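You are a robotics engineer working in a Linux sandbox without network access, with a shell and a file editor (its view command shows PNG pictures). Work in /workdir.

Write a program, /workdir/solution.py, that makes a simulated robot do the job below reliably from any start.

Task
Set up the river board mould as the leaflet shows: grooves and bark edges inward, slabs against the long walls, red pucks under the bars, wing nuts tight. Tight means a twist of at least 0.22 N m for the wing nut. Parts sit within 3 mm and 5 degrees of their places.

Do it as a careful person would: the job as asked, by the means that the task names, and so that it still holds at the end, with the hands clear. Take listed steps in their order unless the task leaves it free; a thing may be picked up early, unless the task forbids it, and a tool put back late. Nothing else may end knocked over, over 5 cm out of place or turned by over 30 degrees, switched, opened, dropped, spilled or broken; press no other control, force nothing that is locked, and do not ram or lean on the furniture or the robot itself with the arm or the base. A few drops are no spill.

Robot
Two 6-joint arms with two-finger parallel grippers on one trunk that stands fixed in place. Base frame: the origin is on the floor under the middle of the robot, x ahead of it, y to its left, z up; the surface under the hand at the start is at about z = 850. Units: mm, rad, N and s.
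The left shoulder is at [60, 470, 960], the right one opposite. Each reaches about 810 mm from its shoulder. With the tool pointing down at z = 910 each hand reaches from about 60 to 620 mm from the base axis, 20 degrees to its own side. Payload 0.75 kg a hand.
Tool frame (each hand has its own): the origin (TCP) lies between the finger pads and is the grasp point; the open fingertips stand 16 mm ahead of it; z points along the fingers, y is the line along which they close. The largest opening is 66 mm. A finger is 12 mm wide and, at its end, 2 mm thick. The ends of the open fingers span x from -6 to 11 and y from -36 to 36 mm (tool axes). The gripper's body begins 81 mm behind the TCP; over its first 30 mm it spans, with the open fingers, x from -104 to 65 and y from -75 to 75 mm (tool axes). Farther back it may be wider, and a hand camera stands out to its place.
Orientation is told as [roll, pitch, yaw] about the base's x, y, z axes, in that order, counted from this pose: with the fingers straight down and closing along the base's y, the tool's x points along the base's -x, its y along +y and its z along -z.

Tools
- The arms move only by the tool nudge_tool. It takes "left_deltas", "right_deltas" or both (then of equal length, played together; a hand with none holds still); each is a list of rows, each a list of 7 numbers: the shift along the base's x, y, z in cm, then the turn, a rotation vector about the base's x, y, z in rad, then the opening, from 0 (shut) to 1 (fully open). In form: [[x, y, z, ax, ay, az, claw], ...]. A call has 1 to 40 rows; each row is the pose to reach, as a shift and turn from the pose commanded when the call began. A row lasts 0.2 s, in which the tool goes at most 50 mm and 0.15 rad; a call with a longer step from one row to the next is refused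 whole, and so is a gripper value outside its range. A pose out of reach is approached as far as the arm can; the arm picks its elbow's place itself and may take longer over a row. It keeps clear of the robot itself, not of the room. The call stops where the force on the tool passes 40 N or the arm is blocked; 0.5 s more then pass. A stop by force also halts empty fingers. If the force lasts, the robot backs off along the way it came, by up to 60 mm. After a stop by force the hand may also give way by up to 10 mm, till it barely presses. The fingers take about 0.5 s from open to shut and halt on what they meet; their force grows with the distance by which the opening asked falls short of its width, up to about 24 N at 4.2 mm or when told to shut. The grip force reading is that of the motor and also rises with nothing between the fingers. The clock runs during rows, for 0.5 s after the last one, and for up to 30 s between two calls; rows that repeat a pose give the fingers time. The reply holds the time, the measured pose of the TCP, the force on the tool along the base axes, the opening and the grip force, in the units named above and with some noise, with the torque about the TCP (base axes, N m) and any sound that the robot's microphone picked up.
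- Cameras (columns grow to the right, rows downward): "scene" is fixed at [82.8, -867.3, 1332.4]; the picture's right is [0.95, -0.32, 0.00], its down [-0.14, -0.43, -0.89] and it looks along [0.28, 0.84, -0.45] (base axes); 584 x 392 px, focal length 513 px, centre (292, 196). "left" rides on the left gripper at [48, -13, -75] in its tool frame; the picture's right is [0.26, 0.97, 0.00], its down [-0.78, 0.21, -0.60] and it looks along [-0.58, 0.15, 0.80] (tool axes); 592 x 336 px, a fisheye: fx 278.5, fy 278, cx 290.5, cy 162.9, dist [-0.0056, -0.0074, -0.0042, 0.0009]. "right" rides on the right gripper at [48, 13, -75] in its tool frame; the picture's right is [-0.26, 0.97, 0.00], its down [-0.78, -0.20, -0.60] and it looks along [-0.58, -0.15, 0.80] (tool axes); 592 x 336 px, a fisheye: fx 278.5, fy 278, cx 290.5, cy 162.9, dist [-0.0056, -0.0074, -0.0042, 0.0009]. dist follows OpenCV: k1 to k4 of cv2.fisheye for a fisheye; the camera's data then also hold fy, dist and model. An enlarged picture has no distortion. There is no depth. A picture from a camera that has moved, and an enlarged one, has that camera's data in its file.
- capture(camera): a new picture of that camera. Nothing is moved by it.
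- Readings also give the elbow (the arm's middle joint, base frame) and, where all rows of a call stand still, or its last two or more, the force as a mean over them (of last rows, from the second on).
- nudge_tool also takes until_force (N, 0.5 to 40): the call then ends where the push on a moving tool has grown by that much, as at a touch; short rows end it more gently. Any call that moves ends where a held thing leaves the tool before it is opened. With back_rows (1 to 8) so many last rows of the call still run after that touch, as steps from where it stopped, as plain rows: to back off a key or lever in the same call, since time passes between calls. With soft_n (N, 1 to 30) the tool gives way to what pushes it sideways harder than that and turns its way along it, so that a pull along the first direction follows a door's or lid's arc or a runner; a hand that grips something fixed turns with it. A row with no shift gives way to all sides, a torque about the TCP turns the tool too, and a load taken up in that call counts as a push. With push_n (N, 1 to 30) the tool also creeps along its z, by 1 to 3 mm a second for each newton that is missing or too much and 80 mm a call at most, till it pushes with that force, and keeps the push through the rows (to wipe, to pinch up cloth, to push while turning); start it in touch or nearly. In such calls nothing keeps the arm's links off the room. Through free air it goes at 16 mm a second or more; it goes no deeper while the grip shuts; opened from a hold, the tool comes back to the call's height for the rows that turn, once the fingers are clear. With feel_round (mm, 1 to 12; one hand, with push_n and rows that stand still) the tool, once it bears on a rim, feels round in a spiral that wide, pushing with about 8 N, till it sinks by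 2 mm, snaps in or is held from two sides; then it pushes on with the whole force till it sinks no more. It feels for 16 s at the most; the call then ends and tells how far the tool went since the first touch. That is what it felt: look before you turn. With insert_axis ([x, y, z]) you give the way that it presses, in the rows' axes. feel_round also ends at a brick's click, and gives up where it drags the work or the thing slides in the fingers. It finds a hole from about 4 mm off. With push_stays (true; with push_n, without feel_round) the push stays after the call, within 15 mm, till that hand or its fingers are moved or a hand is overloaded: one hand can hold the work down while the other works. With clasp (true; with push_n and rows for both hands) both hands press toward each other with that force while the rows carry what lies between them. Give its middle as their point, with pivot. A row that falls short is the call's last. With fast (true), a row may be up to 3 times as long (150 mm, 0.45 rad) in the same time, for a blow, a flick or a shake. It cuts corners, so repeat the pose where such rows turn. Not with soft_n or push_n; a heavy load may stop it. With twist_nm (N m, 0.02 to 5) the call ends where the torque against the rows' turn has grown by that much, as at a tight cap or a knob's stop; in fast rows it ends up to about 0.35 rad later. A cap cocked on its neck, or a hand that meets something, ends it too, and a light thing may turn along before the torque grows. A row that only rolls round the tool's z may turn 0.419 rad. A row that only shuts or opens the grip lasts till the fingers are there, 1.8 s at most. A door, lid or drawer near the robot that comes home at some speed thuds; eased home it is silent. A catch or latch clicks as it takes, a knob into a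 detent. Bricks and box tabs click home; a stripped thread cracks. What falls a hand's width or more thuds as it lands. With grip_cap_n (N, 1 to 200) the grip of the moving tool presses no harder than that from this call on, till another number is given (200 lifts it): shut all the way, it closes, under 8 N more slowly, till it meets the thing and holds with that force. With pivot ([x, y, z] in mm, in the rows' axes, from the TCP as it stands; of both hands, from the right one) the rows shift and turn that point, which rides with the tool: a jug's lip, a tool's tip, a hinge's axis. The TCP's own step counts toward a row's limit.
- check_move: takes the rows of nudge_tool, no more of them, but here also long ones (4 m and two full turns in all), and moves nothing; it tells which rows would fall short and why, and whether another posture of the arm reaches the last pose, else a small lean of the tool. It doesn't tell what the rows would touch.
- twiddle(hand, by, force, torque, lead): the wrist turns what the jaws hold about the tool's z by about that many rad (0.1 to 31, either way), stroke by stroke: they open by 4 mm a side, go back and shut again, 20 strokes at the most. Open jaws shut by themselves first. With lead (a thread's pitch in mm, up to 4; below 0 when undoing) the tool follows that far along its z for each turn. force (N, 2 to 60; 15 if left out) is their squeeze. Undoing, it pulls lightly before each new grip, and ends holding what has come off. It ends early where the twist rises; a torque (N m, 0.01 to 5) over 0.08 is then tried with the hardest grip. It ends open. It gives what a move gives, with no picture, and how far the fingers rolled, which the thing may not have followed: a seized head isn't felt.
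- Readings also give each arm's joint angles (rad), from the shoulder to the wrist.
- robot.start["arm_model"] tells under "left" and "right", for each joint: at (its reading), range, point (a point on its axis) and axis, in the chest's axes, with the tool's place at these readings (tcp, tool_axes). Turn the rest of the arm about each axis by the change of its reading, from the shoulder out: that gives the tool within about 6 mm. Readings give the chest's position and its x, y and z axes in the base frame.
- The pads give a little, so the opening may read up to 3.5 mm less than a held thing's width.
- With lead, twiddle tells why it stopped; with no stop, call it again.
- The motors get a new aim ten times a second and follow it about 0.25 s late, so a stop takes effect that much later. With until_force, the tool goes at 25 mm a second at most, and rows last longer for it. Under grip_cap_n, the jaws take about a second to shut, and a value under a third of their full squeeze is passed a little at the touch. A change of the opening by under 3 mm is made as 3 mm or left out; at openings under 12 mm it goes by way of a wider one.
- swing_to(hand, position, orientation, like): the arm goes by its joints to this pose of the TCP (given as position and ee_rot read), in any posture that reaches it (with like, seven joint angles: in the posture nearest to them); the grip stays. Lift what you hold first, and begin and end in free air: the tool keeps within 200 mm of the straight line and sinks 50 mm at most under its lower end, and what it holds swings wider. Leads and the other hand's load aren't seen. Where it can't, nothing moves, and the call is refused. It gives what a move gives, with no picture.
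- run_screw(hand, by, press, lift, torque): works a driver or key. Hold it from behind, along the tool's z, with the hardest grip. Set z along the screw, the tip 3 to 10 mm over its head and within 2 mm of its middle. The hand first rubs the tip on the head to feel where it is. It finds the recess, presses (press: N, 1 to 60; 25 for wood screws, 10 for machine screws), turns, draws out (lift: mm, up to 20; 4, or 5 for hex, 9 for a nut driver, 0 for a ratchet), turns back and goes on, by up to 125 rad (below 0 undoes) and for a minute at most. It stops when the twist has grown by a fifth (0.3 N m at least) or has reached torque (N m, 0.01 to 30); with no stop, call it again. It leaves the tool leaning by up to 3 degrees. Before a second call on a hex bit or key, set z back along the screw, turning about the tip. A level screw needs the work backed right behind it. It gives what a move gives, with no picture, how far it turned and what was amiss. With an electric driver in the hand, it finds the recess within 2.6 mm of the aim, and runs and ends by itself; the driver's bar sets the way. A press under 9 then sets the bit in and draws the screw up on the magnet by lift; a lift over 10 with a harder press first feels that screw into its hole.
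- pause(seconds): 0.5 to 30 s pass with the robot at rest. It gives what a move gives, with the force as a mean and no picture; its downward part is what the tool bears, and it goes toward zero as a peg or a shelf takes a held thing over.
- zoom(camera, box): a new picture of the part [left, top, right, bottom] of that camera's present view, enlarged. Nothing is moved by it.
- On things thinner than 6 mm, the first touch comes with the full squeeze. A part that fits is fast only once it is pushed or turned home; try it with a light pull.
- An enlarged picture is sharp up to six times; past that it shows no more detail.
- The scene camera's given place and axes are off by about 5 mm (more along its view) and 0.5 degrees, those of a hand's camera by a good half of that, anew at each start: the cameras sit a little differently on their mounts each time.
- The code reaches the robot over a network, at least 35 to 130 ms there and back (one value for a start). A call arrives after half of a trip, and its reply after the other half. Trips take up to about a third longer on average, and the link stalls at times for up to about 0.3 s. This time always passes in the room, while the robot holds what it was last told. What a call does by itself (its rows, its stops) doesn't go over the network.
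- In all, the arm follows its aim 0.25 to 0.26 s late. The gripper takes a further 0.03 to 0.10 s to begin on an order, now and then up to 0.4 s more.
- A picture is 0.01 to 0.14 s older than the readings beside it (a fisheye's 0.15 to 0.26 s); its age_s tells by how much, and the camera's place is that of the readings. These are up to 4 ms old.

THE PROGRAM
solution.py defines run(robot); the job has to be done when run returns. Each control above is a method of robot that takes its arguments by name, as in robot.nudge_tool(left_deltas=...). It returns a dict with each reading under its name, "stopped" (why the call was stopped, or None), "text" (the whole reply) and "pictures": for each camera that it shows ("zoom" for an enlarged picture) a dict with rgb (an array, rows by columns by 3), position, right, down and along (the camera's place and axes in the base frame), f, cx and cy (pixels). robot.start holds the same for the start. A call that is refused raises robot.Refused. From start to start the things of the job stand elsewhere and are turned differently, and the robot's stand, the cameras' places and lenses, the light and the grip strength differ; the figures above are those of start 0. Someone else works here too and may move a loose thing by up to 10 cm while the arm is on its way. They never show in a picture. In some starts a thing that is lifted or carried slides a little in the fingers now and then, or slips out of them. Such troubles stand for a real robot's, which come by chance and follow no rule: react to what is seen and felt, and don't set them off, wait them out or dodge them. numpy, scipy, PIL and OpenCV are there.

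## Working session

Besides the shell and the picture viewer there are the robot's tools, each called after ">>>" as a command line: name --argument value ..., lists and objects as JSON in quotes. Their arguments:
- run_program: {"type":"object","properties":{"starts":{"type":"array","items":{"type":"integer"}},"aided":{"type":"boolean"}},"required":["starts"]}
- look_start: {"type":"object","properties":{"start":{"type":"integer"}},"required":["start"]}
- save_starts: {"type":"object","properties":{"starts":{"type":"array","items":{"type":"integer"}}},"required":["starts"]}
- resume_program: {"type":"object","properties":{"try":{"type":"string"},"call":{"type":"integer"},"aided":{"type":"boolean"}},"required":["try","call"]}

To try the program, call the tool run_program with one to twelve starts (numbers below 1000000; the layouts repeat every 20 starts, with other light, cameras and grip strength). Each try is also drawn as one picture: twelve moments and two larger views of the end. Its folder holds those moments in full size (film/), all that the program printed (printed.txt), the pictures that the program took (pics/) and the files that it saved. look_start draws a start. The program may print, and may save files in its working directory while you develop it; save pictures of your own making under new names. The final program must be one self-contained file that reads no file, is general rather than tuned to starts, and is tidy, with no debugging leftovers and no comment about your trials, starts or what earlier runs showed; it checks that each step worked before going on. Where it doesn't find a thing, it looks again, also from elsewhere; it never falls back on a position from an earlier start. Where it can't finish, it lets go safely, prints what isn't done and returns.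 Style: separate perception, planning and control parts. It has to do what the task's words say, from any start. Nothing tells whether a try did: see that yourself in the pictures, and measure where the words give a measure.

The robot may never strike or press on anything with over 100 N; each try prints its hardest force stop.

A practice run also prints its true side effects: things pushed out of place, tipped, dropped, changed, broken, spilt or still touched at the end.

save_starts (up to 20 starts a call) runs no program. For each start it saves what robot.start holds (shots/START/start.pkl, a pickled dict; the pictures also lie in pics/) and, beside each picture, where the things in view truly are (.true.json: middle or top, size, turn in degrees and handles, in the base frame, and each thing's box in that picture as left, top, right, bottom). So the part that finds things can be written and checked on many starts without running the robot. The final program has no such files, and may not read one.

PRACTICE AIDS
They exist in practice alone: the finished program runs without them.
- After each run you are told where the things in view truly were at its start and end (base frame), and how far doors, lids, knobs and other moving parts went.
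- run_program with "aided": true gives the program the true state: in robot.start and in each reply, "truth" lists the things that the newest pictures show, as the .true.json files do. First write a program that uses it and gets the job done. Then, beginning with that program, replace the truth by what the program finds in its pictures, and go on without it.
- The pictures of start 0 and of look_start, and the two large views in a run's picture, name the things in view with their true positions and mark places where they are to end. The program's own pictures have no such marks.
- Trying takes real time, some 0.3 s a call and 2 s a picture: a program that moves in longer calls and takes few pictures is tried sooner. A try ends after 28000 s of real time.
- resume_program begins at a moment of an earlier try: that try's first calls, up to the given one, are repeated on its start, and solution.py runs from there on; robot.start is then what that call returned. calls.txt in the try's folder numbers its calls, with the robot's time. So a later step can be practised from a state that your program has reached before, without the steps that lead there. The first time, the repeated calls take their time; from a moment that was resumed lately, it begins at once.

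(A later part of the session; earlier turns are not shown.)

```bash
cd /workdir; cat src/a_geometry.py src/b_shapes.py src/c_parts.py
```

```text
import functools
import itertools

import cv2
import numpy as np
from scipy.linalg import block_diag
from scipy.spatial import ConvexHull
from scipy.spatial.transform import Rotation

# ======================================================================================
# Geometry: poses are 4 x 4 matrices, lengths are mm, angles are rad
# ======================================================================================

EX, EY, EZ = np.eye(3)
TOOL_DOWN = np.diag([-1.0, 1.0, -1.0])
DEG = np.pi / 180


def norm(v):
    return float(np.linalg.norm(v))


def unit(v):
    v = np.asarray(v, float)
    return v / np.maximum(np.linalg.norm(v, axis=-1, keepdims=True), 1e-12)


def wrap(angle, period=2 * np.pi):
    return (angle + period / 2) % period - period / 2


def rot(vector):
    return cv2.Rodrigues(np.asarray(vector, float))[0]


def rot_z(angle):
    return rot([0.0, 0.0, angle])


def rotvec(R):
    return Rotation.from_matrix(R).as_rotvec()


def rot_between(a, b):
    """The smallest rotation that takes direction a to direction b."""
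    axis = np.cross(a, b)
    return rot(unit(axis) * np.arctan2(norm(axis), np.dot(a, b)))


def angle_between(a, b):
    return float(np.arctan2(norm(np.cross(a, b)), np.dot(a, b)))


def pose(position=(0, 0, 0), R=None):
    T = np.eye(4)
    T[:3, 3] = position
    if R is not None:
        T[:3, :3] = R
    return T


def inv(T):
    return pose(-T[:3, :3].T @ T[:3, 3], T[:3, :3].T)


def apply(T, points):
    return np.asarray(points, float) @ T[:3, :3].T + T[:3, 3]


def shifted(T, shift):
    return pose(T[:3, 3] + shift, T[:3, :3])


def turned(T, R, pivot):
    return pose(R @ (T[:3, 3] - pivot) + pivot, R @ T[:3, :3])


def stepped(T, step):
    """T moved by a step: a shift of its origin and a turn about it, in base axes."""
    return pose(T[:3, 3] + step[:3], rot(step[3:]) @ T[:3, :3])


def step_between(A, B):
    return np.r_[B[:3, 3] - A[:3, 3], rotvec(B[:3, :3] @ A[:3, :3].T)]


def blend(A, B, share):
    return stepped(A, step_between(A, B) * share)


def heading(direction):
    return float(np.arctan2(direction[1], direction[0]))


def level(angle):
    return np.array([np.cos(angle), np.sin(angle), 0.0])
from a_geometry import *
# ======================================================================================
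# Shapes: the edges that a camera can see, and convex solids that hide what lies behind
# ======================================================================================


class Solid:
    """A convex solid, held as planes (normals . x <= offsets) and as corners."""

    def __init__(self, corners):
        hull = ConvexHull(corners)
        planes = hull.equations
        _, first = np.unique(np.round(planes, 2) + 0.0, axis=0, return_index=True)
        self.normals, self.offsets = planes[first, :3], -planes[first, 3]
        self.corners = np.asarray(corners, float)[hull.vertices]
        self.centre = self.corners.mean(0)
        self.radius = np.linalg.norm(self.corners - self.centre, axis=1).max()

    def hides(self, eye, points, margin):
        """Which points lie behind the solid, grown by margin, as seen from eye."""
        rays = points - eye
        length = np.linalg.norm(rays, axis=1)
        along = np.clip(rays @ (self.centre - eye) / length ** 2, 0, 1)
        miss = np.linalg.norm(eye + along[:, None] * rays - self.centre, axis=1)
        near = np.flatnonzero(miss < self.radius + abs(margin))
        hidden = np.zeros(len(points), bool)
        if len(near):
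            rate = rays[near] @ self.normals.T
            room = self.offsets + margin - self.normals @ eye
            at = room / np.where(np.abs(rate) < 1e-9, 1e-9, rate)
            enter = np.where(rate < 0, at, 0).max(1)
            leave = np.where(rate >= 0, at, np.inf).min(1)
            hidden[near] = (enter < leave) & (enter < 1)
        return hidden

    def edge_points(self, spacing):
        """The corners, and points along the edges between them."""
        on_plane = (np.abs(self.corners @ self.normals.T - self.offsets) < 0.3).astype(int)
        points = [self.corners]
        for i, j in np.argwhere(np.triu(on_plane @ on_plane.T >= 2, 1)):
            count = int(norm(self.corners[i] - self.corners[j]) / spacing) + 2
            points.append(np.linspace(self.corners[i], self.corners[j], count)[1:-1])
        return np.vstack(points)

    def distance(self, points):
        """A lower bound of each point's distance from the solid, negative inside."""
        return (points @ self.normals.T - self.offsets).max(-1)


def box_corners(x, y, z):
    return np.array(list(itertools.product(x, y, z)), float)


def circle(radius, count, centre=(0, 0)):
    angles = (np.arange(count) + 0.5) * 2 * np.pi / count
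    return np.c_[np.cos(angles), np.sin(angles)] * radius + centre


def extruded(outline, z0, z1):
    return np.vstack([np.c_[outline, np.full(len(outline), z)] for z in (z0, z1)])


class Shape:
    """Edges are sampled: each sample has a point, a tangent, the normals of its two faces
    and the look of the material that it bounds."""

    def __init__(self, spacing):
        self.spacing = spacing
        self.samples = np.zeros((0, 13))
        self.shafts = []
        self.solids = []

    def _add(self, points, tangents, face, other, look):
        columns = [np.broadcast_to(c, points.shape) for c in (points, tangents, face, other)]
        self.samples = np.vstack([self.samples, np.c_[np.hstack(columns), np.full(len(points), look)]])

    def line(self, a, b, face, other, look, count=None):
        a, b = np.asarray(a, float), np.asarray(b, float)
        count = count or max(2, round(norm(b - a) / self.spacing))
        share = (np.arange(count) + 0.5) / count
        self._add(a + share[:, None] * (b - a), unit(b - a), face, other, look)

    def rim(self, centre, radius, up, look, hole=False, count=28):
        """A round edge on a flat face whose normal is up (1 or -1) times z."""
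        radial = np.c_[circle(1, count), np.zeros(count)]
        self._add(centre + radius * radial, np.cross(EZ, radial), up * EZ, -radial if hole else radial, look)

    def shaft(self, centre, radius, z0, z1, look):
        self.shafts.append((np.asarray(centre, float), radius, z0, z1, look))

    def cylinder(self, centre, radius, z0, z1):
        self.solids.append(Solid(extruded(circle(radius, 14, centre), z0, z1)))

    def prism(self, outline, z0, z1, look, frame=np.eye(4), skip=(), faces=(1, -1), uprights=True):
        """The edges of an anticlockwise outline, drawn out from z0 to z1."""
        R, outline = frame[:3, :3], np.asarray(outline, float)
        sides = np.roll(outline, -1, 0) - outline
        outward = unit(np.c_[sides[:, 1], -sides[:, 0], np.zeros(len(sides))])
        for i, a in enumerate(outline):
            if i in skip:
                continue
            for up in faces:
                ends = apply(frame, [[*p, z1 if up > 0 else z0] for p in (a, a + sides[i])])
                self.line(*ends, R @ EZ * up, R @ outward[i], look)
            if uprights and np.cross(outward[i - 1], outward[i])[2] > 0.5:
                self.line(*apply(frame, [[*a, z0], [*a, z1]]), R @ outward[i - 1], R @ outward[i], look)

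    def seen_from(self, eye):
        """Points, tangents, outward directions, looks and outline flags of the edges facing eye."""
        points, tangents, face, other = (self.samples[:, i:i + 3] for i in (0, 3, 6, 9))
        sight = unit(eye - points)
        a, b = (face * sight).sum(1), (other * sight).sum(1)
        swap = (a <= 0.05)[:, None]
        inner, outer = np.where(swap, other, face), np.where(swap, face, other)
        outward = outer - inner * (outer * inner).sum(1, keepdims=True)
        facing = np.maximum(a, b) > 0.1
        parts = [np.c_[points, tangents, outward, self.samples[:, 12], np.minimum(a, b) <= 0.05][facing]]
        for centre, radius, z0, z1, look in self.shafts:
            towards = eye[:2] - centre
            if norm(towards) < 2 * radius:
                continue
            count = max(3, round((z1 - z0) / min(self.spacing, 2.0)))
            heights = z0 + (np.arange(count) + 0.5) / count * (z1 - z0)
            for side in (-1, 1):
                radial = level(heading(towards) + side * np.arccos(radius / norm(towards)))
                parts.append(np.c_[np.tile(centre + radius * radial[:2], (count, 1)), heights,
                                   np.tile([*EZ, *radial, look, 1], (count, 1))])
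        return np.vstack(parts)

    def corners(self):
        return np.vstack([solid.corners for solid in self.solids])

    def cloud(self):
        return np.vstack([solid.edge_points(7.0) for solid in self.solids])

    def centre(self):
        return (self.corners.min(0) + self.corners.max(0)) / 2

    def radius(self):
        return np.linalg.norm(self.corners - self.centre, axis=1).max()


def rectangle(length, width):
    return np.array([[-1, -1], [1, -1], [1, 1], [-1, 1]]) * [length / 2, width / 2]
from b_shapes import *
# ======================================================================================
# The kit. In the mould's frame the origin is the middle of the plate's top, x runs along
# the long walls and y points away from the robot. A part's origin is the middle of its foot.
# ======================================================================================

ANY, DARK, WHITE, METAL, RED, HOLE, WALNUT, ASH = range(8)

TABLE_Z, BOARD_THICKNESS, PLATE_HEIGHT = 850.0, 12.0, 17.0
PLATE = (340.0, 210.0, 15.0)
STUD_X, STUD_Y, STUD_TOP, STUD_RADIUS = 80.0, 87.5, 74.0, 3.9
STUDS = [np.array([x, y, STUD_TOP]) for y in (STUD_Y, -STUD_Y) for x in (-STUD_X, STUD_X)]
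LONG_WALL = (340.0, 25.0, 40.0)
GROOVE = (139.5, 160.5, 6.5)
END_WALL = (162.0, 20.0, 40.0)
SLAB_LENGTH, SLAB_HEIGHT, SLAB_BACK = 278.0, 25.0, 23.5
ASH_WIDTHS = [55.6, 56.4, 56.5, 54.5, 50.3, 46.9, 43.9, 43.6, 44.1, 44.5, 43.8, 41.5, 39.1, 38.6, 40.3, 43.2, 46.2, 49.5, 52.3, 52.3, 50.5]
WALNUT_WIDTHS = [39.8, 43.5, 46.9, 50.1, 51.9, 51.6, 50.6, 50.8, 52.0, 53.6, 54.5, 53.2, 49.7, 46.5, 43.1, 40.3, 39.6, 40.7, 41.9, 41.7, 40.5]
BAR = (209.6, 27.6, 16.0)
PUCK_RADIUS, PUCK_HEIGHT = 14.9, 14.0
WASHER_RADIUS, WASHER_HEIGHT = 11.7, 2.0
HUB_RADIUS, HUB_HEIGHT, WING_THICKNESS = 8.0, 12.0, 3.5
WING = [(7.0, 1.5), (11.5, 2.0), (21.0, 12.5), (20.5, 20.0), (13.5, 20.5), (7.0, 12.0)]


def plate_shape(size=PLATE, top=STUD_TOP, sx=STUD_X, sy=STUD_Y, radius=STUD_RADIUS, face=2.85, inset=0.3):
    shape = Shape(5.0)
    length, width, height = size
    shape.prism(rectangle(length, width), -height, -inset, DARK, uprights=False)
    shape.solids.append(Solid(extruded(rectangle(length, width), -height, -inset)))
    for x, y in itertools.product((-sx, sx), (-sy, sy)):
        shape.shaft((x, y), radius, 10, top - 20, ANY)
        shape.shaft((x, y), radius, top - 18, top - 1.5, METAL)
        shape.rim((x, y, top), face, 1, ANY, count=20)
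        shape.cylinder((x, y), radius, 0, top - 1)
    return shape


def long_wall_shape(size=LONG_WALL, groove=GROOVE, hole=4.45, sx=STUD_X):
    """The grooves are on the +y side."""
    shape = Shape(4.0)
    (x, y), height, (a, b, depth) = (size[0] / 2, size[1] / 2), size[2], groove
    shape.prism([(-x, -y), (x, -y), (x, y), (b, y), (b, y - depth), (a, y - depth), (a, y),
                 (-a, y), (-a, y - depth), (-b, y - depth), (-b, y), (-x, y)], 0, height, WHITE)
    for side in (-1, 1):
        shape.rim((side * sx, 0, height), hole, 1, HOLE, hole=True, count=20)
    for xs, ys in (((-x, x), (-y, y - depth)), ((-a, a), (0, y)), ((b, x), (0, y)), ((-x, -b), (0, y))):
        shape.solids.append(Solid(box_corners(xs, ys, (0, height))))
    return shape


def block_shape(size, look):
    shape = Shape(3.0)
    shape.prism(rectangle(*size[:2]), 0, size[2], look)
    shape.solids.append(Solid(extruded(rectangle(*size[:2]), 0, size[2])))
    return shape


def bar_shape(size=BAR, hole=4.9, sy=STUD_Y):
    shape = block_shape(size, METAL)
    for side in (-1, 1):
        shape.rim((side * sy, 0, size[2]), hole, 1, HOLE, hole=True, count=20)
    return shape


def slab_shape(widths, length=SLAB_LENGTH, height=SLAB_HEIGHT):
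    """The sawn edge is at y = -SLAB_BACK and the bark on the +y side."""
    shape = Shape(3.5)
    bark = np.c_[np.linspace(-length / 2, length / 2, len(widths)), np.array(widths) - SLAB_BACK]
    shape.prism(np.vstack([bark[[0, -1]] * [1, 0] - [0, SLAB_BACK], bark[::-1]]), 0, height, ANY)
    for i in range(0, len(bark) - 1, 4):
        piece = bark[i:i + 5]
        shape.solids.append(Solid(extruded(np.vstack([piece, piece[[0, -1]] * [1, 0] - [0, SLAB_BACK]]), 0, height)))
    return shape


def disc_shape(radius, height, look, bore=None):
    shape = Shape(2.0)
    shape.rim((0, 0, height), radius, 1, look, count=40)
    shape.rim((0, 0, 0), radius, -1, look, count=40)
    if bore:
        shape.rim((0, 0, height), bore, 1, HOLE, hole=True, count=20)
    else:
        shape.shaft((0, 0), radius, 0, height, look)
    shape.cylinder((0, 0), radius, 0, height)
    return shape


def nut_shape(radius=HUB_RADIUS, height=HUB_HEIGHT, wing=WING, thickness=WING_THICKNESS, bore=4.2, top=7.6):
    """The wings lie along x."""
    shape = Shape(1.2)
    shape.rim((0, 0, height), top, 1, METAL, count=32)
    shape.rim((0, 0, height), bore, 1, ANY, hole=True, count=20)
    shape.rim((0, 0, 0), radius, -1, METAL, count=32)
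    shape.shaft((0, 0), (radius + top) / 2, 0.5, height - 0.5, METAL)
    shape.cylinder((0, 0), top, 0, height)
    for turn in (0, np.pi):
        frame = pose(R=rot_z(turn) @ rot(EX * np.pi / 2))
        shape.prism(wing, -thickness / 2, thickness / 2, METAL, frame, skip=(len(wing) - 1,))
        shape.solids.append(Solid(apply(frame, extruded(np.array(wing), -thickness / 2, thickness / 2))))
    return shape


class Kind:
    """A sort of part. It is sought with its foot at the given heights over the board, and its
    shape repeats after a turn by period about its z."""

    def __init__(self, name, shape, look, count, mass, period, heights=(0,)):
        self.name, self.shape, self.look, self.count, self.mass = name, shape, look, count, mass
        self.period, self.heights = period, heights

    def resting(self, R, z):
        """The pose in which the part, turned by R, stands on the level z with its middle at x = y = 0."""
        return pose([*-(R @ self.shape.centre)[:2], z - (self.shape.corners @ R[2]).min()], R)


BASE_PLATE = Kind('plate', plate_shape(), DARK, 1, 0, np.pi)
LONG = Kind('long wall', long_wall_shape(), WHITE, 2, 0.32, 2 * np.pi)
END = Kind('end wall', block_shape(END_WALL, WHITE), WHITE, 2, 0.12, np.pi, (0, -BOARD_THICKNESS / 2, -BOARD_THICKNESS))
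ASH_SLAB = Kind('ash slab', slab_shape(ASH_WIDTHS), ASH, 1, 0.22, 2 * np.pi)
WALNUT_SLAB = Kind('walnut slab', slab_shape(WALNUT_WIDTHS), WALNUT, 1, 0.21, 2 * np.pi)
PUCK = Kind('puck', disc_shape(PUCK_RADIUS, PUCK_HEIGHT, RED), RED, 4, 0.01, 0)
CLAMP = Kind('bar', bar_shape(), METAL, 2, 0.25, np.pi)
WASHER = Kind('washer', disc_shape(WASHER_RADIUS, WASHER_HEIGHT, METAL, 4.4), METAL, 4, 0.006, 0, (8, 0))
NUT = Kind('wing nut', nut_shape(), METAL, 4, 0.025, np.pi)

# The gripper, in the tool's frame. A finger is a wedge that touches with its tip.
TIP = np.array([3.8, 0.0, 16.0])
FULL_OPENING = 66.0
GRIPPER_BODY = [box_corners((-30, 24), (-77, 77), (-108, -80)), box_corners((-42, 18), (-24, 24), (-160, -100)),
                np.vstack([box_corners((-115, -68), (-24, 24), (-135, -102)), box_corners((-60, -30), (-24, 24), (-155, -125))]),
                box_corners((-28, 28), (-38, 38), (-230, -150))]


@functools.lru_cache(maxsize=None)
def gripper_shape(opening):
    shape = Shape(1.5)
    for side in (-1, 1):
        def points(rows):
            return np.array([(x, side * (opening / 2 + y), z) for x, y, z in rows])

        tip = points([(8.8, -0.15, 16), (-1.25, -0.15, 16), (8.8, 1.8, 16), (-1.25, 1.8, 16)])
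        root = points([(17.7, 4.3, -29), (-17.35, 4.3, -29), (17.7, 21.55, -29), (-17.35, 21.55, -29)])
        inner, outer = unit([0, -side * 45, -4.45]), unit([0, side * 45, 19.75])
        shape.line(tip[0], tip[1], inner, EZ, DARK)
        shape.line(tip[1], root[1], inner, unit([-45, 0, 16.1]), DARK)
        shape.line(tip[2], root[2], unit([45, 0, 8.9]), outer, DARK)
        knuckle = points([(x, y, z) for x, z in ((17.7, -29), (-17.35, -29), (27, -47), (27, -57), (-30, -55),
                                                 (18, -82), (-26, -82)) for y in (4.3, 27)])
        shape.solids += [Solid(np.vstack([tip, root])), Solid(knuckle)]
    shape.solids += [Solid(corners) for corners in GRIPPER_BODY]
    return shape
```

```bash
cd /workdir; cat src/d_vision.py src/e_arm.py
```

```text
from c_parts import *
# ======================================================================================
# Perception 1: fitting shapes to the edges in pictures
# ======================================================================================


GAMMA = 2.0


class Frame:
    """Something with a pose that a fit may change: a camera or a body."""

    def __init__(self, T):
        self.T = np.array(T, float)


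class Body(Frame):
    def __init__(self, name, shape, T, margin=-0.3):
        super().__init__(T)
        self.name, self.shape, self.margin = name, shape, margin

    @property
    def at(self):
        return self.T[:3, 3]


class View:
    """An undistorted picture. Its screens are the robot's own bodies that may stand in the way."""

    def __init__(self, picture, camera, screens=()):
        self.camera, self.screens = camera, list(screens)
        self.image = cv2.GaussianBlur(picture['rgb'].astype(np.float32), (0, 0), 0.7)
        self.focal, self.centre = picture['f'], np.array([picture['cx'], picture['cy']]) - 0.5
        self.size = np.array(self.image.shape[1::-1])

    @property
    def eye(self):
        return self.camera.T[:3, 3]

    def project(self, points):
        """Pixels and depths of points in the base frame."""
        local = (points - self.eye) @ self.camera.T[:3, :3]
        return local[..., :2] / np.maximum(local[..., 2:], 1e-3) * self.focal + self.centre, local[..., 2]

    def rays(self, pixels):
        flat = (np.asarray(pixels, float) - self.centre) / self.focal
        return np.concatenate([flat, np.ones_like(flat[..., :1])], -1) @ self.camera.T[:3, :3].T

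    def on_level(self, pixels, z):
        rays = self.rays(pixels)
        return self.eye + rays * (z - self.eye[2]) / np.minimum(rays[..., 2:], -1e-3)

    def shows(self, points, border=3):
        pixels, depth = self.project(points)
        return (depth > 15) & ((pixels > border) & (pixels < self.size - 1 - border)).all(-1)

    def hidden(self, points, bodies=()):
        hidden = np.zeros(len(points), bool)
        for body in [*bodies, *self.screens]:
            back = inv(body.T)
            eye, local = apply(back, self.eye), apply(back, points)
            for solid in body.shape.solids:
                hidden |= solid.hides(eye, local, body.margin)
        return hidden

    def colours(self, pixels):
        pixels = np.asarray(pixels, np.float32)
        return cv2.remap(self.image, pixels[..., 0], pixels[..., 1], cv2.INTER_LINEAR,
                         borderMode=cv2.BORDER_REPLICATE)


def ramp(value, low, high, least=0.0):
    return np.clip((value - low) / (high - low), least, 1)


def warmth(rgb):
    """About 0 for grey and white things and 0.2 or more for the wooden board."""
    return (rgb[..., 0] - rgb[..., 2]) / (rgb[..., 0] + rgb[..., 2] + 20)


def redness(rgb):
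    return (rgb[..., 0] - rgb[..., 1]) / (rgb[..., 0] + rgb[..., 1] + 20)


def plausibility(looks, outline, inside, outside):
    """How well the colours on the two sides of each candidate edge suit the material."""
    rise = functools.partial(ramp, least=0.15)
    contrast = np.log((inside.mean(-1) + 8) / (outside.mean(-1) + 8))
    grey = rise(-warmth(inside), -0.22, -0.12)
    rules = {DARK: np.where(outline, rise(-contrast, -0.1, 0.3), 0.15) * grey,
             WHITE: grey * rise(inside.mean(-1), 35, 70),
             METAL: np.maximum(grey, 0.5),
             RED: rise(redness(inside), 0.15, 0.3) * np.where(outline, rise(-redness(outside), -0.4, -0.2), 0.4),
             HOLE: grey * rise(contrast, -0.3, 0.1)}
    result = np.ones(inside.shape[:-1])
    for look, value in rules.items():
        result = np.where(looks == look, value, result)
    return result


class Edges:
    """The visible edge samples of some bodies in one view, and the picture's edges near them."""

    CANDIDATES = 5

    def __init__(self, view, bodies, others=(), gap=5.0):
        self.view, self.bodies = view, list(bodies)
        rows = [self._facing(view, body, index, gap) for index, body in enumerate(self.bodies)]
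        rows = np.vstack(rows)
        world = self._world(rows[:, 0].astype(int), rows[:, 1:4])
        rows = rows[~view.hidden(world, {*self.bodies, *others})] if len(rows) else rows
        self.owner, self.local = rows[:, 0].astype(int), rows[:, 1:4]
        self.pixels, self.normals = rows[:, 4:6], rows[:, 6:8]
        self.looks, self.outline, self.tangents = rows[:, 8], rows[:, 9] > 0.5, rows[:, 10:]

    @staticmethod
    def _facing(view, body, index, gap):
        seen = body.shape.seen_from(apply(inv(body.T), view.eye))
        seen = seen[view.shows(apply(body.T, seen[:, :3]))]
        pixels, ahead, out = (view.project(apply(body.T, seen[:, :3] + 0.1 * step))[0]
                              for step in (0, seen[:, 3:6], seen[:, 6:9]))
        normals = unit((ahead - pixels)[:, ::-1] * [1, -1])
        normals *= np.where((normals * (out - pixels)).sum(1) < 0, -1, 1)[:, None]
        cells = np.c_[np.round(pixels / gap), np.round(normals * 1.3)]
        keep = np.sort(np.unique(cells, axis=0, return_index=True)[1])
        return np.c_[np.full(len(seen), index), seen[:, :3], pixels, normals, seen[:, 9:], seen[:, 3:6]][keep]

    def _world(self, owner, local):
        poses = np.array([body.T for body in self.bodies])[owner]
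        return np.einsum('nij,nj->ni', poses[:, :3, :3], local) + poses[:, :3, 3]

    def __len__(self):
        return len(self.owner)

    @property
    def points(self):
        return self._world(self.owner, self.local)

    def search(self, reach):
        """Find the candidate edges within reach pixels along each sample's normal."""
        offsets = np.arange(-int(reach) - 3, int(reach) + 4)
        along = self.normals[:, ::-1] * [1, -1]
        lines = self.pixels[:, None] + offsets[:, None] * self.normals[:, None]
        strips = np.array([self.view.colours(lines + side * along[:, None]) for side in (-2, 0, 2)])
        colours = strips.mean(0)
        light = colours ** GAMMA
        across = np.linalg.norm(light[:, 2:] - light[:, :-2], axis=-1)
        low, mid, high = across[:, 1:-3], across[:, 2:-2], across[:, 3:-1]
        step = np.linalg.norm(np.sqrt(colours[:, 4:-2] + 10) - np.sqrt(colours[:, 2:-4] + 10), axis=-1) ** 2
        slant = np.linalg.norm(np.sqrt(strips[2] + 10) - np.sqrt(strips[0] + 10), axis=-1)[:, 3:-3] ** 2
        strength = step / (step + 0.25) * step / (step + slant + 1e-6) * ((mid >= low) & (mid > high))
        strength *= plausibility(self.looks[:, None], self.outline[:, None], colours[:, :-6], colours[:, 6:])
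        place = offsets[3:-3] + 0.5 * (low - high) / np.minimum(low - 2 * mid + high, -1e-6)
        best = np.argsort(-strength, 1)[:, :self.CANDIDATES]
        self.strength = np.take_along_axis(strength, best, 1)
        self.found = np.where(self.strength > 0, np.take_along_axis(place, best, 1), 0)

    def linearised(self, frames):
        """Each sample's present offset along its normal, and its rates against the frames' steps."""
        view, points = self.view, self.points
        pixels, depth = view.project(points)
        flat = (pixels - view.centre) / view.focal
        push = np.c_[self.normals, -(self.normals * flat).sum(1)] @ view.camera.T[:3, :3].T
        push *= (view.focal / depth)[:, None]
        rates = np.zeros((len(self), 6 * len(frames)))
        for i, frame in enumerate(frames):
            if frame is view.camera:
                sign = -np.ones(len(self))
            elif frame in self.bodies:
                sign = self.owner == self.bodies.index(frame)
            else:
                continue
            rates[:, 6 * i:6 * i + 6] = np.c_[push, np.cross(points - frame.T[:3, 3], push)] * sign[:, None]
        return ((pixels - self.pixels) * self.normals).sum(1), rates

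    def matched(self, offsets, width):
        """The best candidate's distance from each sample, and its weight."""
        misses = self.found - offsets[:, None]
        weights = self.strength / (1 + (misses / width) ** 2) ** 2
        best = weights.argmax(1)[:, None]
        return np.take_along_axis(misses, best, 1)[:, 0], np.take_along_axis(weights, best, 1)[:, 0]


def spread(shift, turn):
    """A covariance of steps, from the standard deviations of shift (mm) and turn (degrees)."""
    return np.diag(np.r_[np.broadcast_to(shift, 3), np.broadcast_to(turn, 3) * DEG] ** 2)


def lever(origin, new_origin):
    """Takes a step that is told about one origin to the same step told about another."""
    matrix = np.eye(6)
    matrix[:3, 3:] = np.cross(np.eye(3), np.asarray(new_origin) - origin).T
    return matrix


def own_axes(T):
    """Takes a step that is told in the axes of T to the same step in base axes."""
    return block_diag(T[:3, :3], T[:3, :3])


class Fit:
    """Moves the free frames, within their joint covariance, until the bodies' edges lie on the
    edges in the views. The other bodies only hide things."""

    def __init__(self, views, bodies, frames, covariance, others=(), gap=5.0):
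        self.views, self.bodies, self.others, self.gap = views, list(bodies), list(others), gap
        self.frames, self.covariance = list(frames), covariance
        self.priors = [frame.T.copy() for frame in self.frames]
        self.information = self.stiffness = np.linalg.inv(covariance)
        self.edges = []

    def _sample(self, reach=None):
        self.edges = [e for e in (Edges(v, self.bodies, self.others, self.gap) for v in self.views) if len(e)]
        for edges in self.edges:
            rates = edges.linearised(self.frames)[1]
            expected = np.sqrt(np.einsum('ij,jk,ik->i', rates, self.covariance, rates))
            edges.search(reach or np.clip(2.5 * np.percentile(expected, 80), 6, 70))

    def strayed(self):
        return np.concatenate([step_between(T, frame.T) for T, frame in zip(self.priors, self.frames)])

    def _move(self, steps):
        for frame, step in zip(self.frames, steps.reshape(-1, 6)):
            frame.T = stepped(frame.T, step)

    def hunt(self, tries=700):
        """A wide search by annealed random steps, for starts that are many pixels off."""
        self._sample()
        if not self.edges:
            return self
        rates = np.vstack([e.linearised(self.frames)[1] for e in self.edges])
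        found, strength = (np.vstack([getattr(e, name) for e in self.edges]) for name in ('found', 'strength'))
        random = np.random.default_rng(0)
        some = random.permutation(len(rates))[:400]
        rates, found, strength = rates[some], found[some], strength[some]
        grid, strayed = np.arange(-80, 81), self.strayed()
        steps = random.multivariate_normal(-strayed, self.covariance, 2 * tries)
        steps[0] = 0
        scatter = np.median(np.std(steps @ rates.T, 0))
        for width in np.geomspace(max(scatter / 3, 1.6), 1.5, 7):
            table = (strength[..., None] / (1 + ((grid - found[..., None]) / width) ** 2)).max(1)
            table -= table[:, 60:101].mean(1, keepdims=True) * 0.5
            at = np.clip(np.rint(steps @ rates.T).astype(int) + 80, 0, 160)
            cost = np.einsum('ij,jk,ik->i', steps + strayed, self.stiffness, steps + strayed)
            scores = table[np.arange(len(rates)), at].mean(1) - 0.002 * cost
            elite = steps[np.argsort(-scores)[:tries // 16]]
            jitter = np.linalg.inv(self.stiffness * 2 + rates.T @ rates / len(rates) * (3 / width ** 2))
            steps = np.vstack([elite, np.repeat(elite, 15, 0)
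                               + random.multivariate_normal(np.zeros(len(jitter)), jitter, 15 * len(elite))])
        self._move(elite[0])
        return self

    def settle(self, widths=(3.0, 1.5, 1.0)):
        """Robust least squares on the nearest edges."""
        for width in widths:
            self._sample(max(4, 2.5 * width))
            for _ in range(5):
                self.information, pull = self.stiffness.copy(), -self.stiffness @ self.strayed()
                for edges in self.edges:
                    offsets, rates = edges.linearised(self.frames)
                    misses, weights = edges.matched(offsets, width)
                    weights = weights / (2 * width) ** 2
                    self.information += rates.T @ (rates * weights[:, None])
                    pull += rates.T @ (weights * misses)
                self._move(np.linalg.solve(self.information, pull))
        return self

    def uncertainty(self, frame):
        i = 6 * self.frames.index(frame)
        return np.linalg.inv(self.information)[i:i + 6, i:i + 6]

    def support(self, body=None):
        """The share of the visible samples that found their edge, and their number."""
        hits = [e.matched(e.linearised([])[0], 1.5)[1][[body in (None, e.bodies[i]) for i in e.owner]]
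                for e in self.edges]
        hits = np.concatenate(hits) if hits else np.zeros(0)
        return (float(np.minimum(hits / 0.5, 1).mean()) if len(hits) else 0.0), len(hits)
from d_vision import *
# ======================================================================================
# Arm kinematics. Joint angles are told in one convention for both arms: waist, shoulder
# and elbow (positive pitches down), forearm roll, wrist pitch, wrist roll.
# ======================================================================================

JOINTS = [0, 1, 3, 4, 5, 6]
JOINT_AXES = [2, 1, 1, 0, 1, 0]
FLANGE = rot(-EY * np.pi / 2) @ TOOL_DOWN
LEAST_BEND = 0.27


def axis_turns(axis, angles):
    """Rotation matrices about x, y or z (axis 0, 1 or 2) for an array of angles."""
    R = np.zeros((*np.shape(angles), 3, 3))
    i, j = (axis + 1) % 3, (axis + 2) % 3
    R[..., axis, axis] = 1
    R[..., i, i] = R[..., j, j] = np.cos(angles)
    R[..., j, i] = np.sin(angles)
    R[..., i, j] = -R[..., j, i]
    return R


def pose_from_readings(readings, hand):
    return pose(readings[hand + '_position'],
                Rotation.from_euler('xyz', readings[hand + '_ee_rot']).as_matrix() @ TOOL_DOWN)


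def pose_from_picture(picture):
    axes = np.c_[picture['right'], picture['down'], picture['along']]
    return pose(picture['position'], Rotation.from_matrix(axes).as_matrix())


class Chain:
    """An arm as its readings tell it: two links and a spherical wrist."""

    def __init__(self, start, hand):
        model, self.hand = start['arm_model'][hand], hand
        chest = pose(start['chest position'], np.array(start['chest axes']).T)
        points = apply(chest, np.array(model['point'])[JOINTS])
        tool = chest @ pose(model['tcp'], Rotation.from_matrix(np.array(model['tool_axes']).T).as_matrix())
        self.shoulder = points[1]
        self.lengths = [0, norm(points[2] - points[1]), norm(points[4] - points[2]), 0, 0, norm(tool[:3, 3] - points[4])]
        self.home, self.read_home = self.inverse(tool), np.array(model['at'])[JOINTS]
        axes = np.array(model['axis'])[JOINTS] @ chest[:3, :3].T
        self.signs = np.sign((self.frames(self.home)[2] * axes).sum(1))
        self.limits = np.sort(self.converted(np.array(model['range'])[JOINTS].T), 0)
        self.limits[0, 2], self.limits[0, 4] = LEAST_BEND, 0.2

    def converted(self, read):
        return self.home + self.signs * (read - self.read_home)

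    def frames(self, angles):
        """The tool's pose, and each joint's point and axis."""
        R, at, points, axes = np.eye(3), np.broadcast_to(self.shoulder, (*angles.shape[:-1], 3)), [], []
        for i, (axis, length) in enumerate(zip(JOINT_AXES, self.lengths)):
            R = R @ axis_turns(axis, angles[..., i])
            points.append(at)
            axes.append(R[..., axis])
            at = at + R[..., 0] * length
        T = np.tile(np.eye(4), (*angles.shape[:-1], 1, 1))
        T[..., :3, :3], T[..., :3, 3] = R @ FLANGE, at
        return T, np.stack(points, -2), np.stack(axes, -2)

    def forward(self, angles):
        return self.frames(angles)[0]

    def jacobian(self, angles):
        T, points, axes = self.frames(angles)
        return np.c_[np.cross(axes, T[:3, 3] - points), axes].T

    def wrist(self, T):
        """The wrist's place relative to the shoulder."""
        return T[..., :3, 3] - self.lengths[5] * T[..., :3, 2] - self.shoulder

    def inverse(self, T):
        """Joint angles for tool poses. Out of reach the elbow's bend is negative."""
        upper, fore = self.lengths[1:3]
        wrist = self.wrist(T)
        cosine = ((wrist ** 2).sum(-1) - upper ** 2 - fore ** 2) / (2 * upper * fore)
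        bend = np.arccos(np.clip(cosine, -1, 1))
        waist = np.arctan2(wrist[..., 1], wrist[..., 0])
        shoulder = -np.arctan2(wrist[..., 2], np.hypot(wrist[..., 0], wrist[..., 1])) \
            - np.arctan2(fore * np.sin(bend), upper + fore * np.cos(bend))
        R = np.swapaxes(axis_turns(2, waist) @ axis_turns(1, shoulder + bend), -1, -2) @ T[..., :3, :3] @ FLANGE.T
        return np.stack([waist, shoulder, np.where(cosine > 1, 1 - cosine, bend),
                         np.arctan2(R[..., 1, 0], -R[..., 2, 0]), np.arccos(np.clip(R[..., 0, 0], -1, 1)),
                         np.arctan2(R[..., 0, 1], R[..., 0, 2])], -1)

    def room(self, angles):
        """How far the joint nearest to its limit is from it."""
        return np.minimum(angles - self.limits[0], self.limits[1] - angles).min(-1)

    def angles_from(self, readings):
        """The joint angles that agree best with the joint readings and the tool's pose."""
        angles = self.converted(np.array(readings[self.hand + '_joint angles'])[JOINTS])
        weights = np.repeat([1 / 0.1, 1 / 0.001], 3)
        rates = self.jacobian(angles) * weights[:, None]
        misses = step_between(self.forward(angles), pose_from_readings(readings, self.hand)) * weights
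        return angles + np.linalg.solve(rates.T @ rates + np.eye(6) / 0.0007 ** 2, rates.T @ misses)
```

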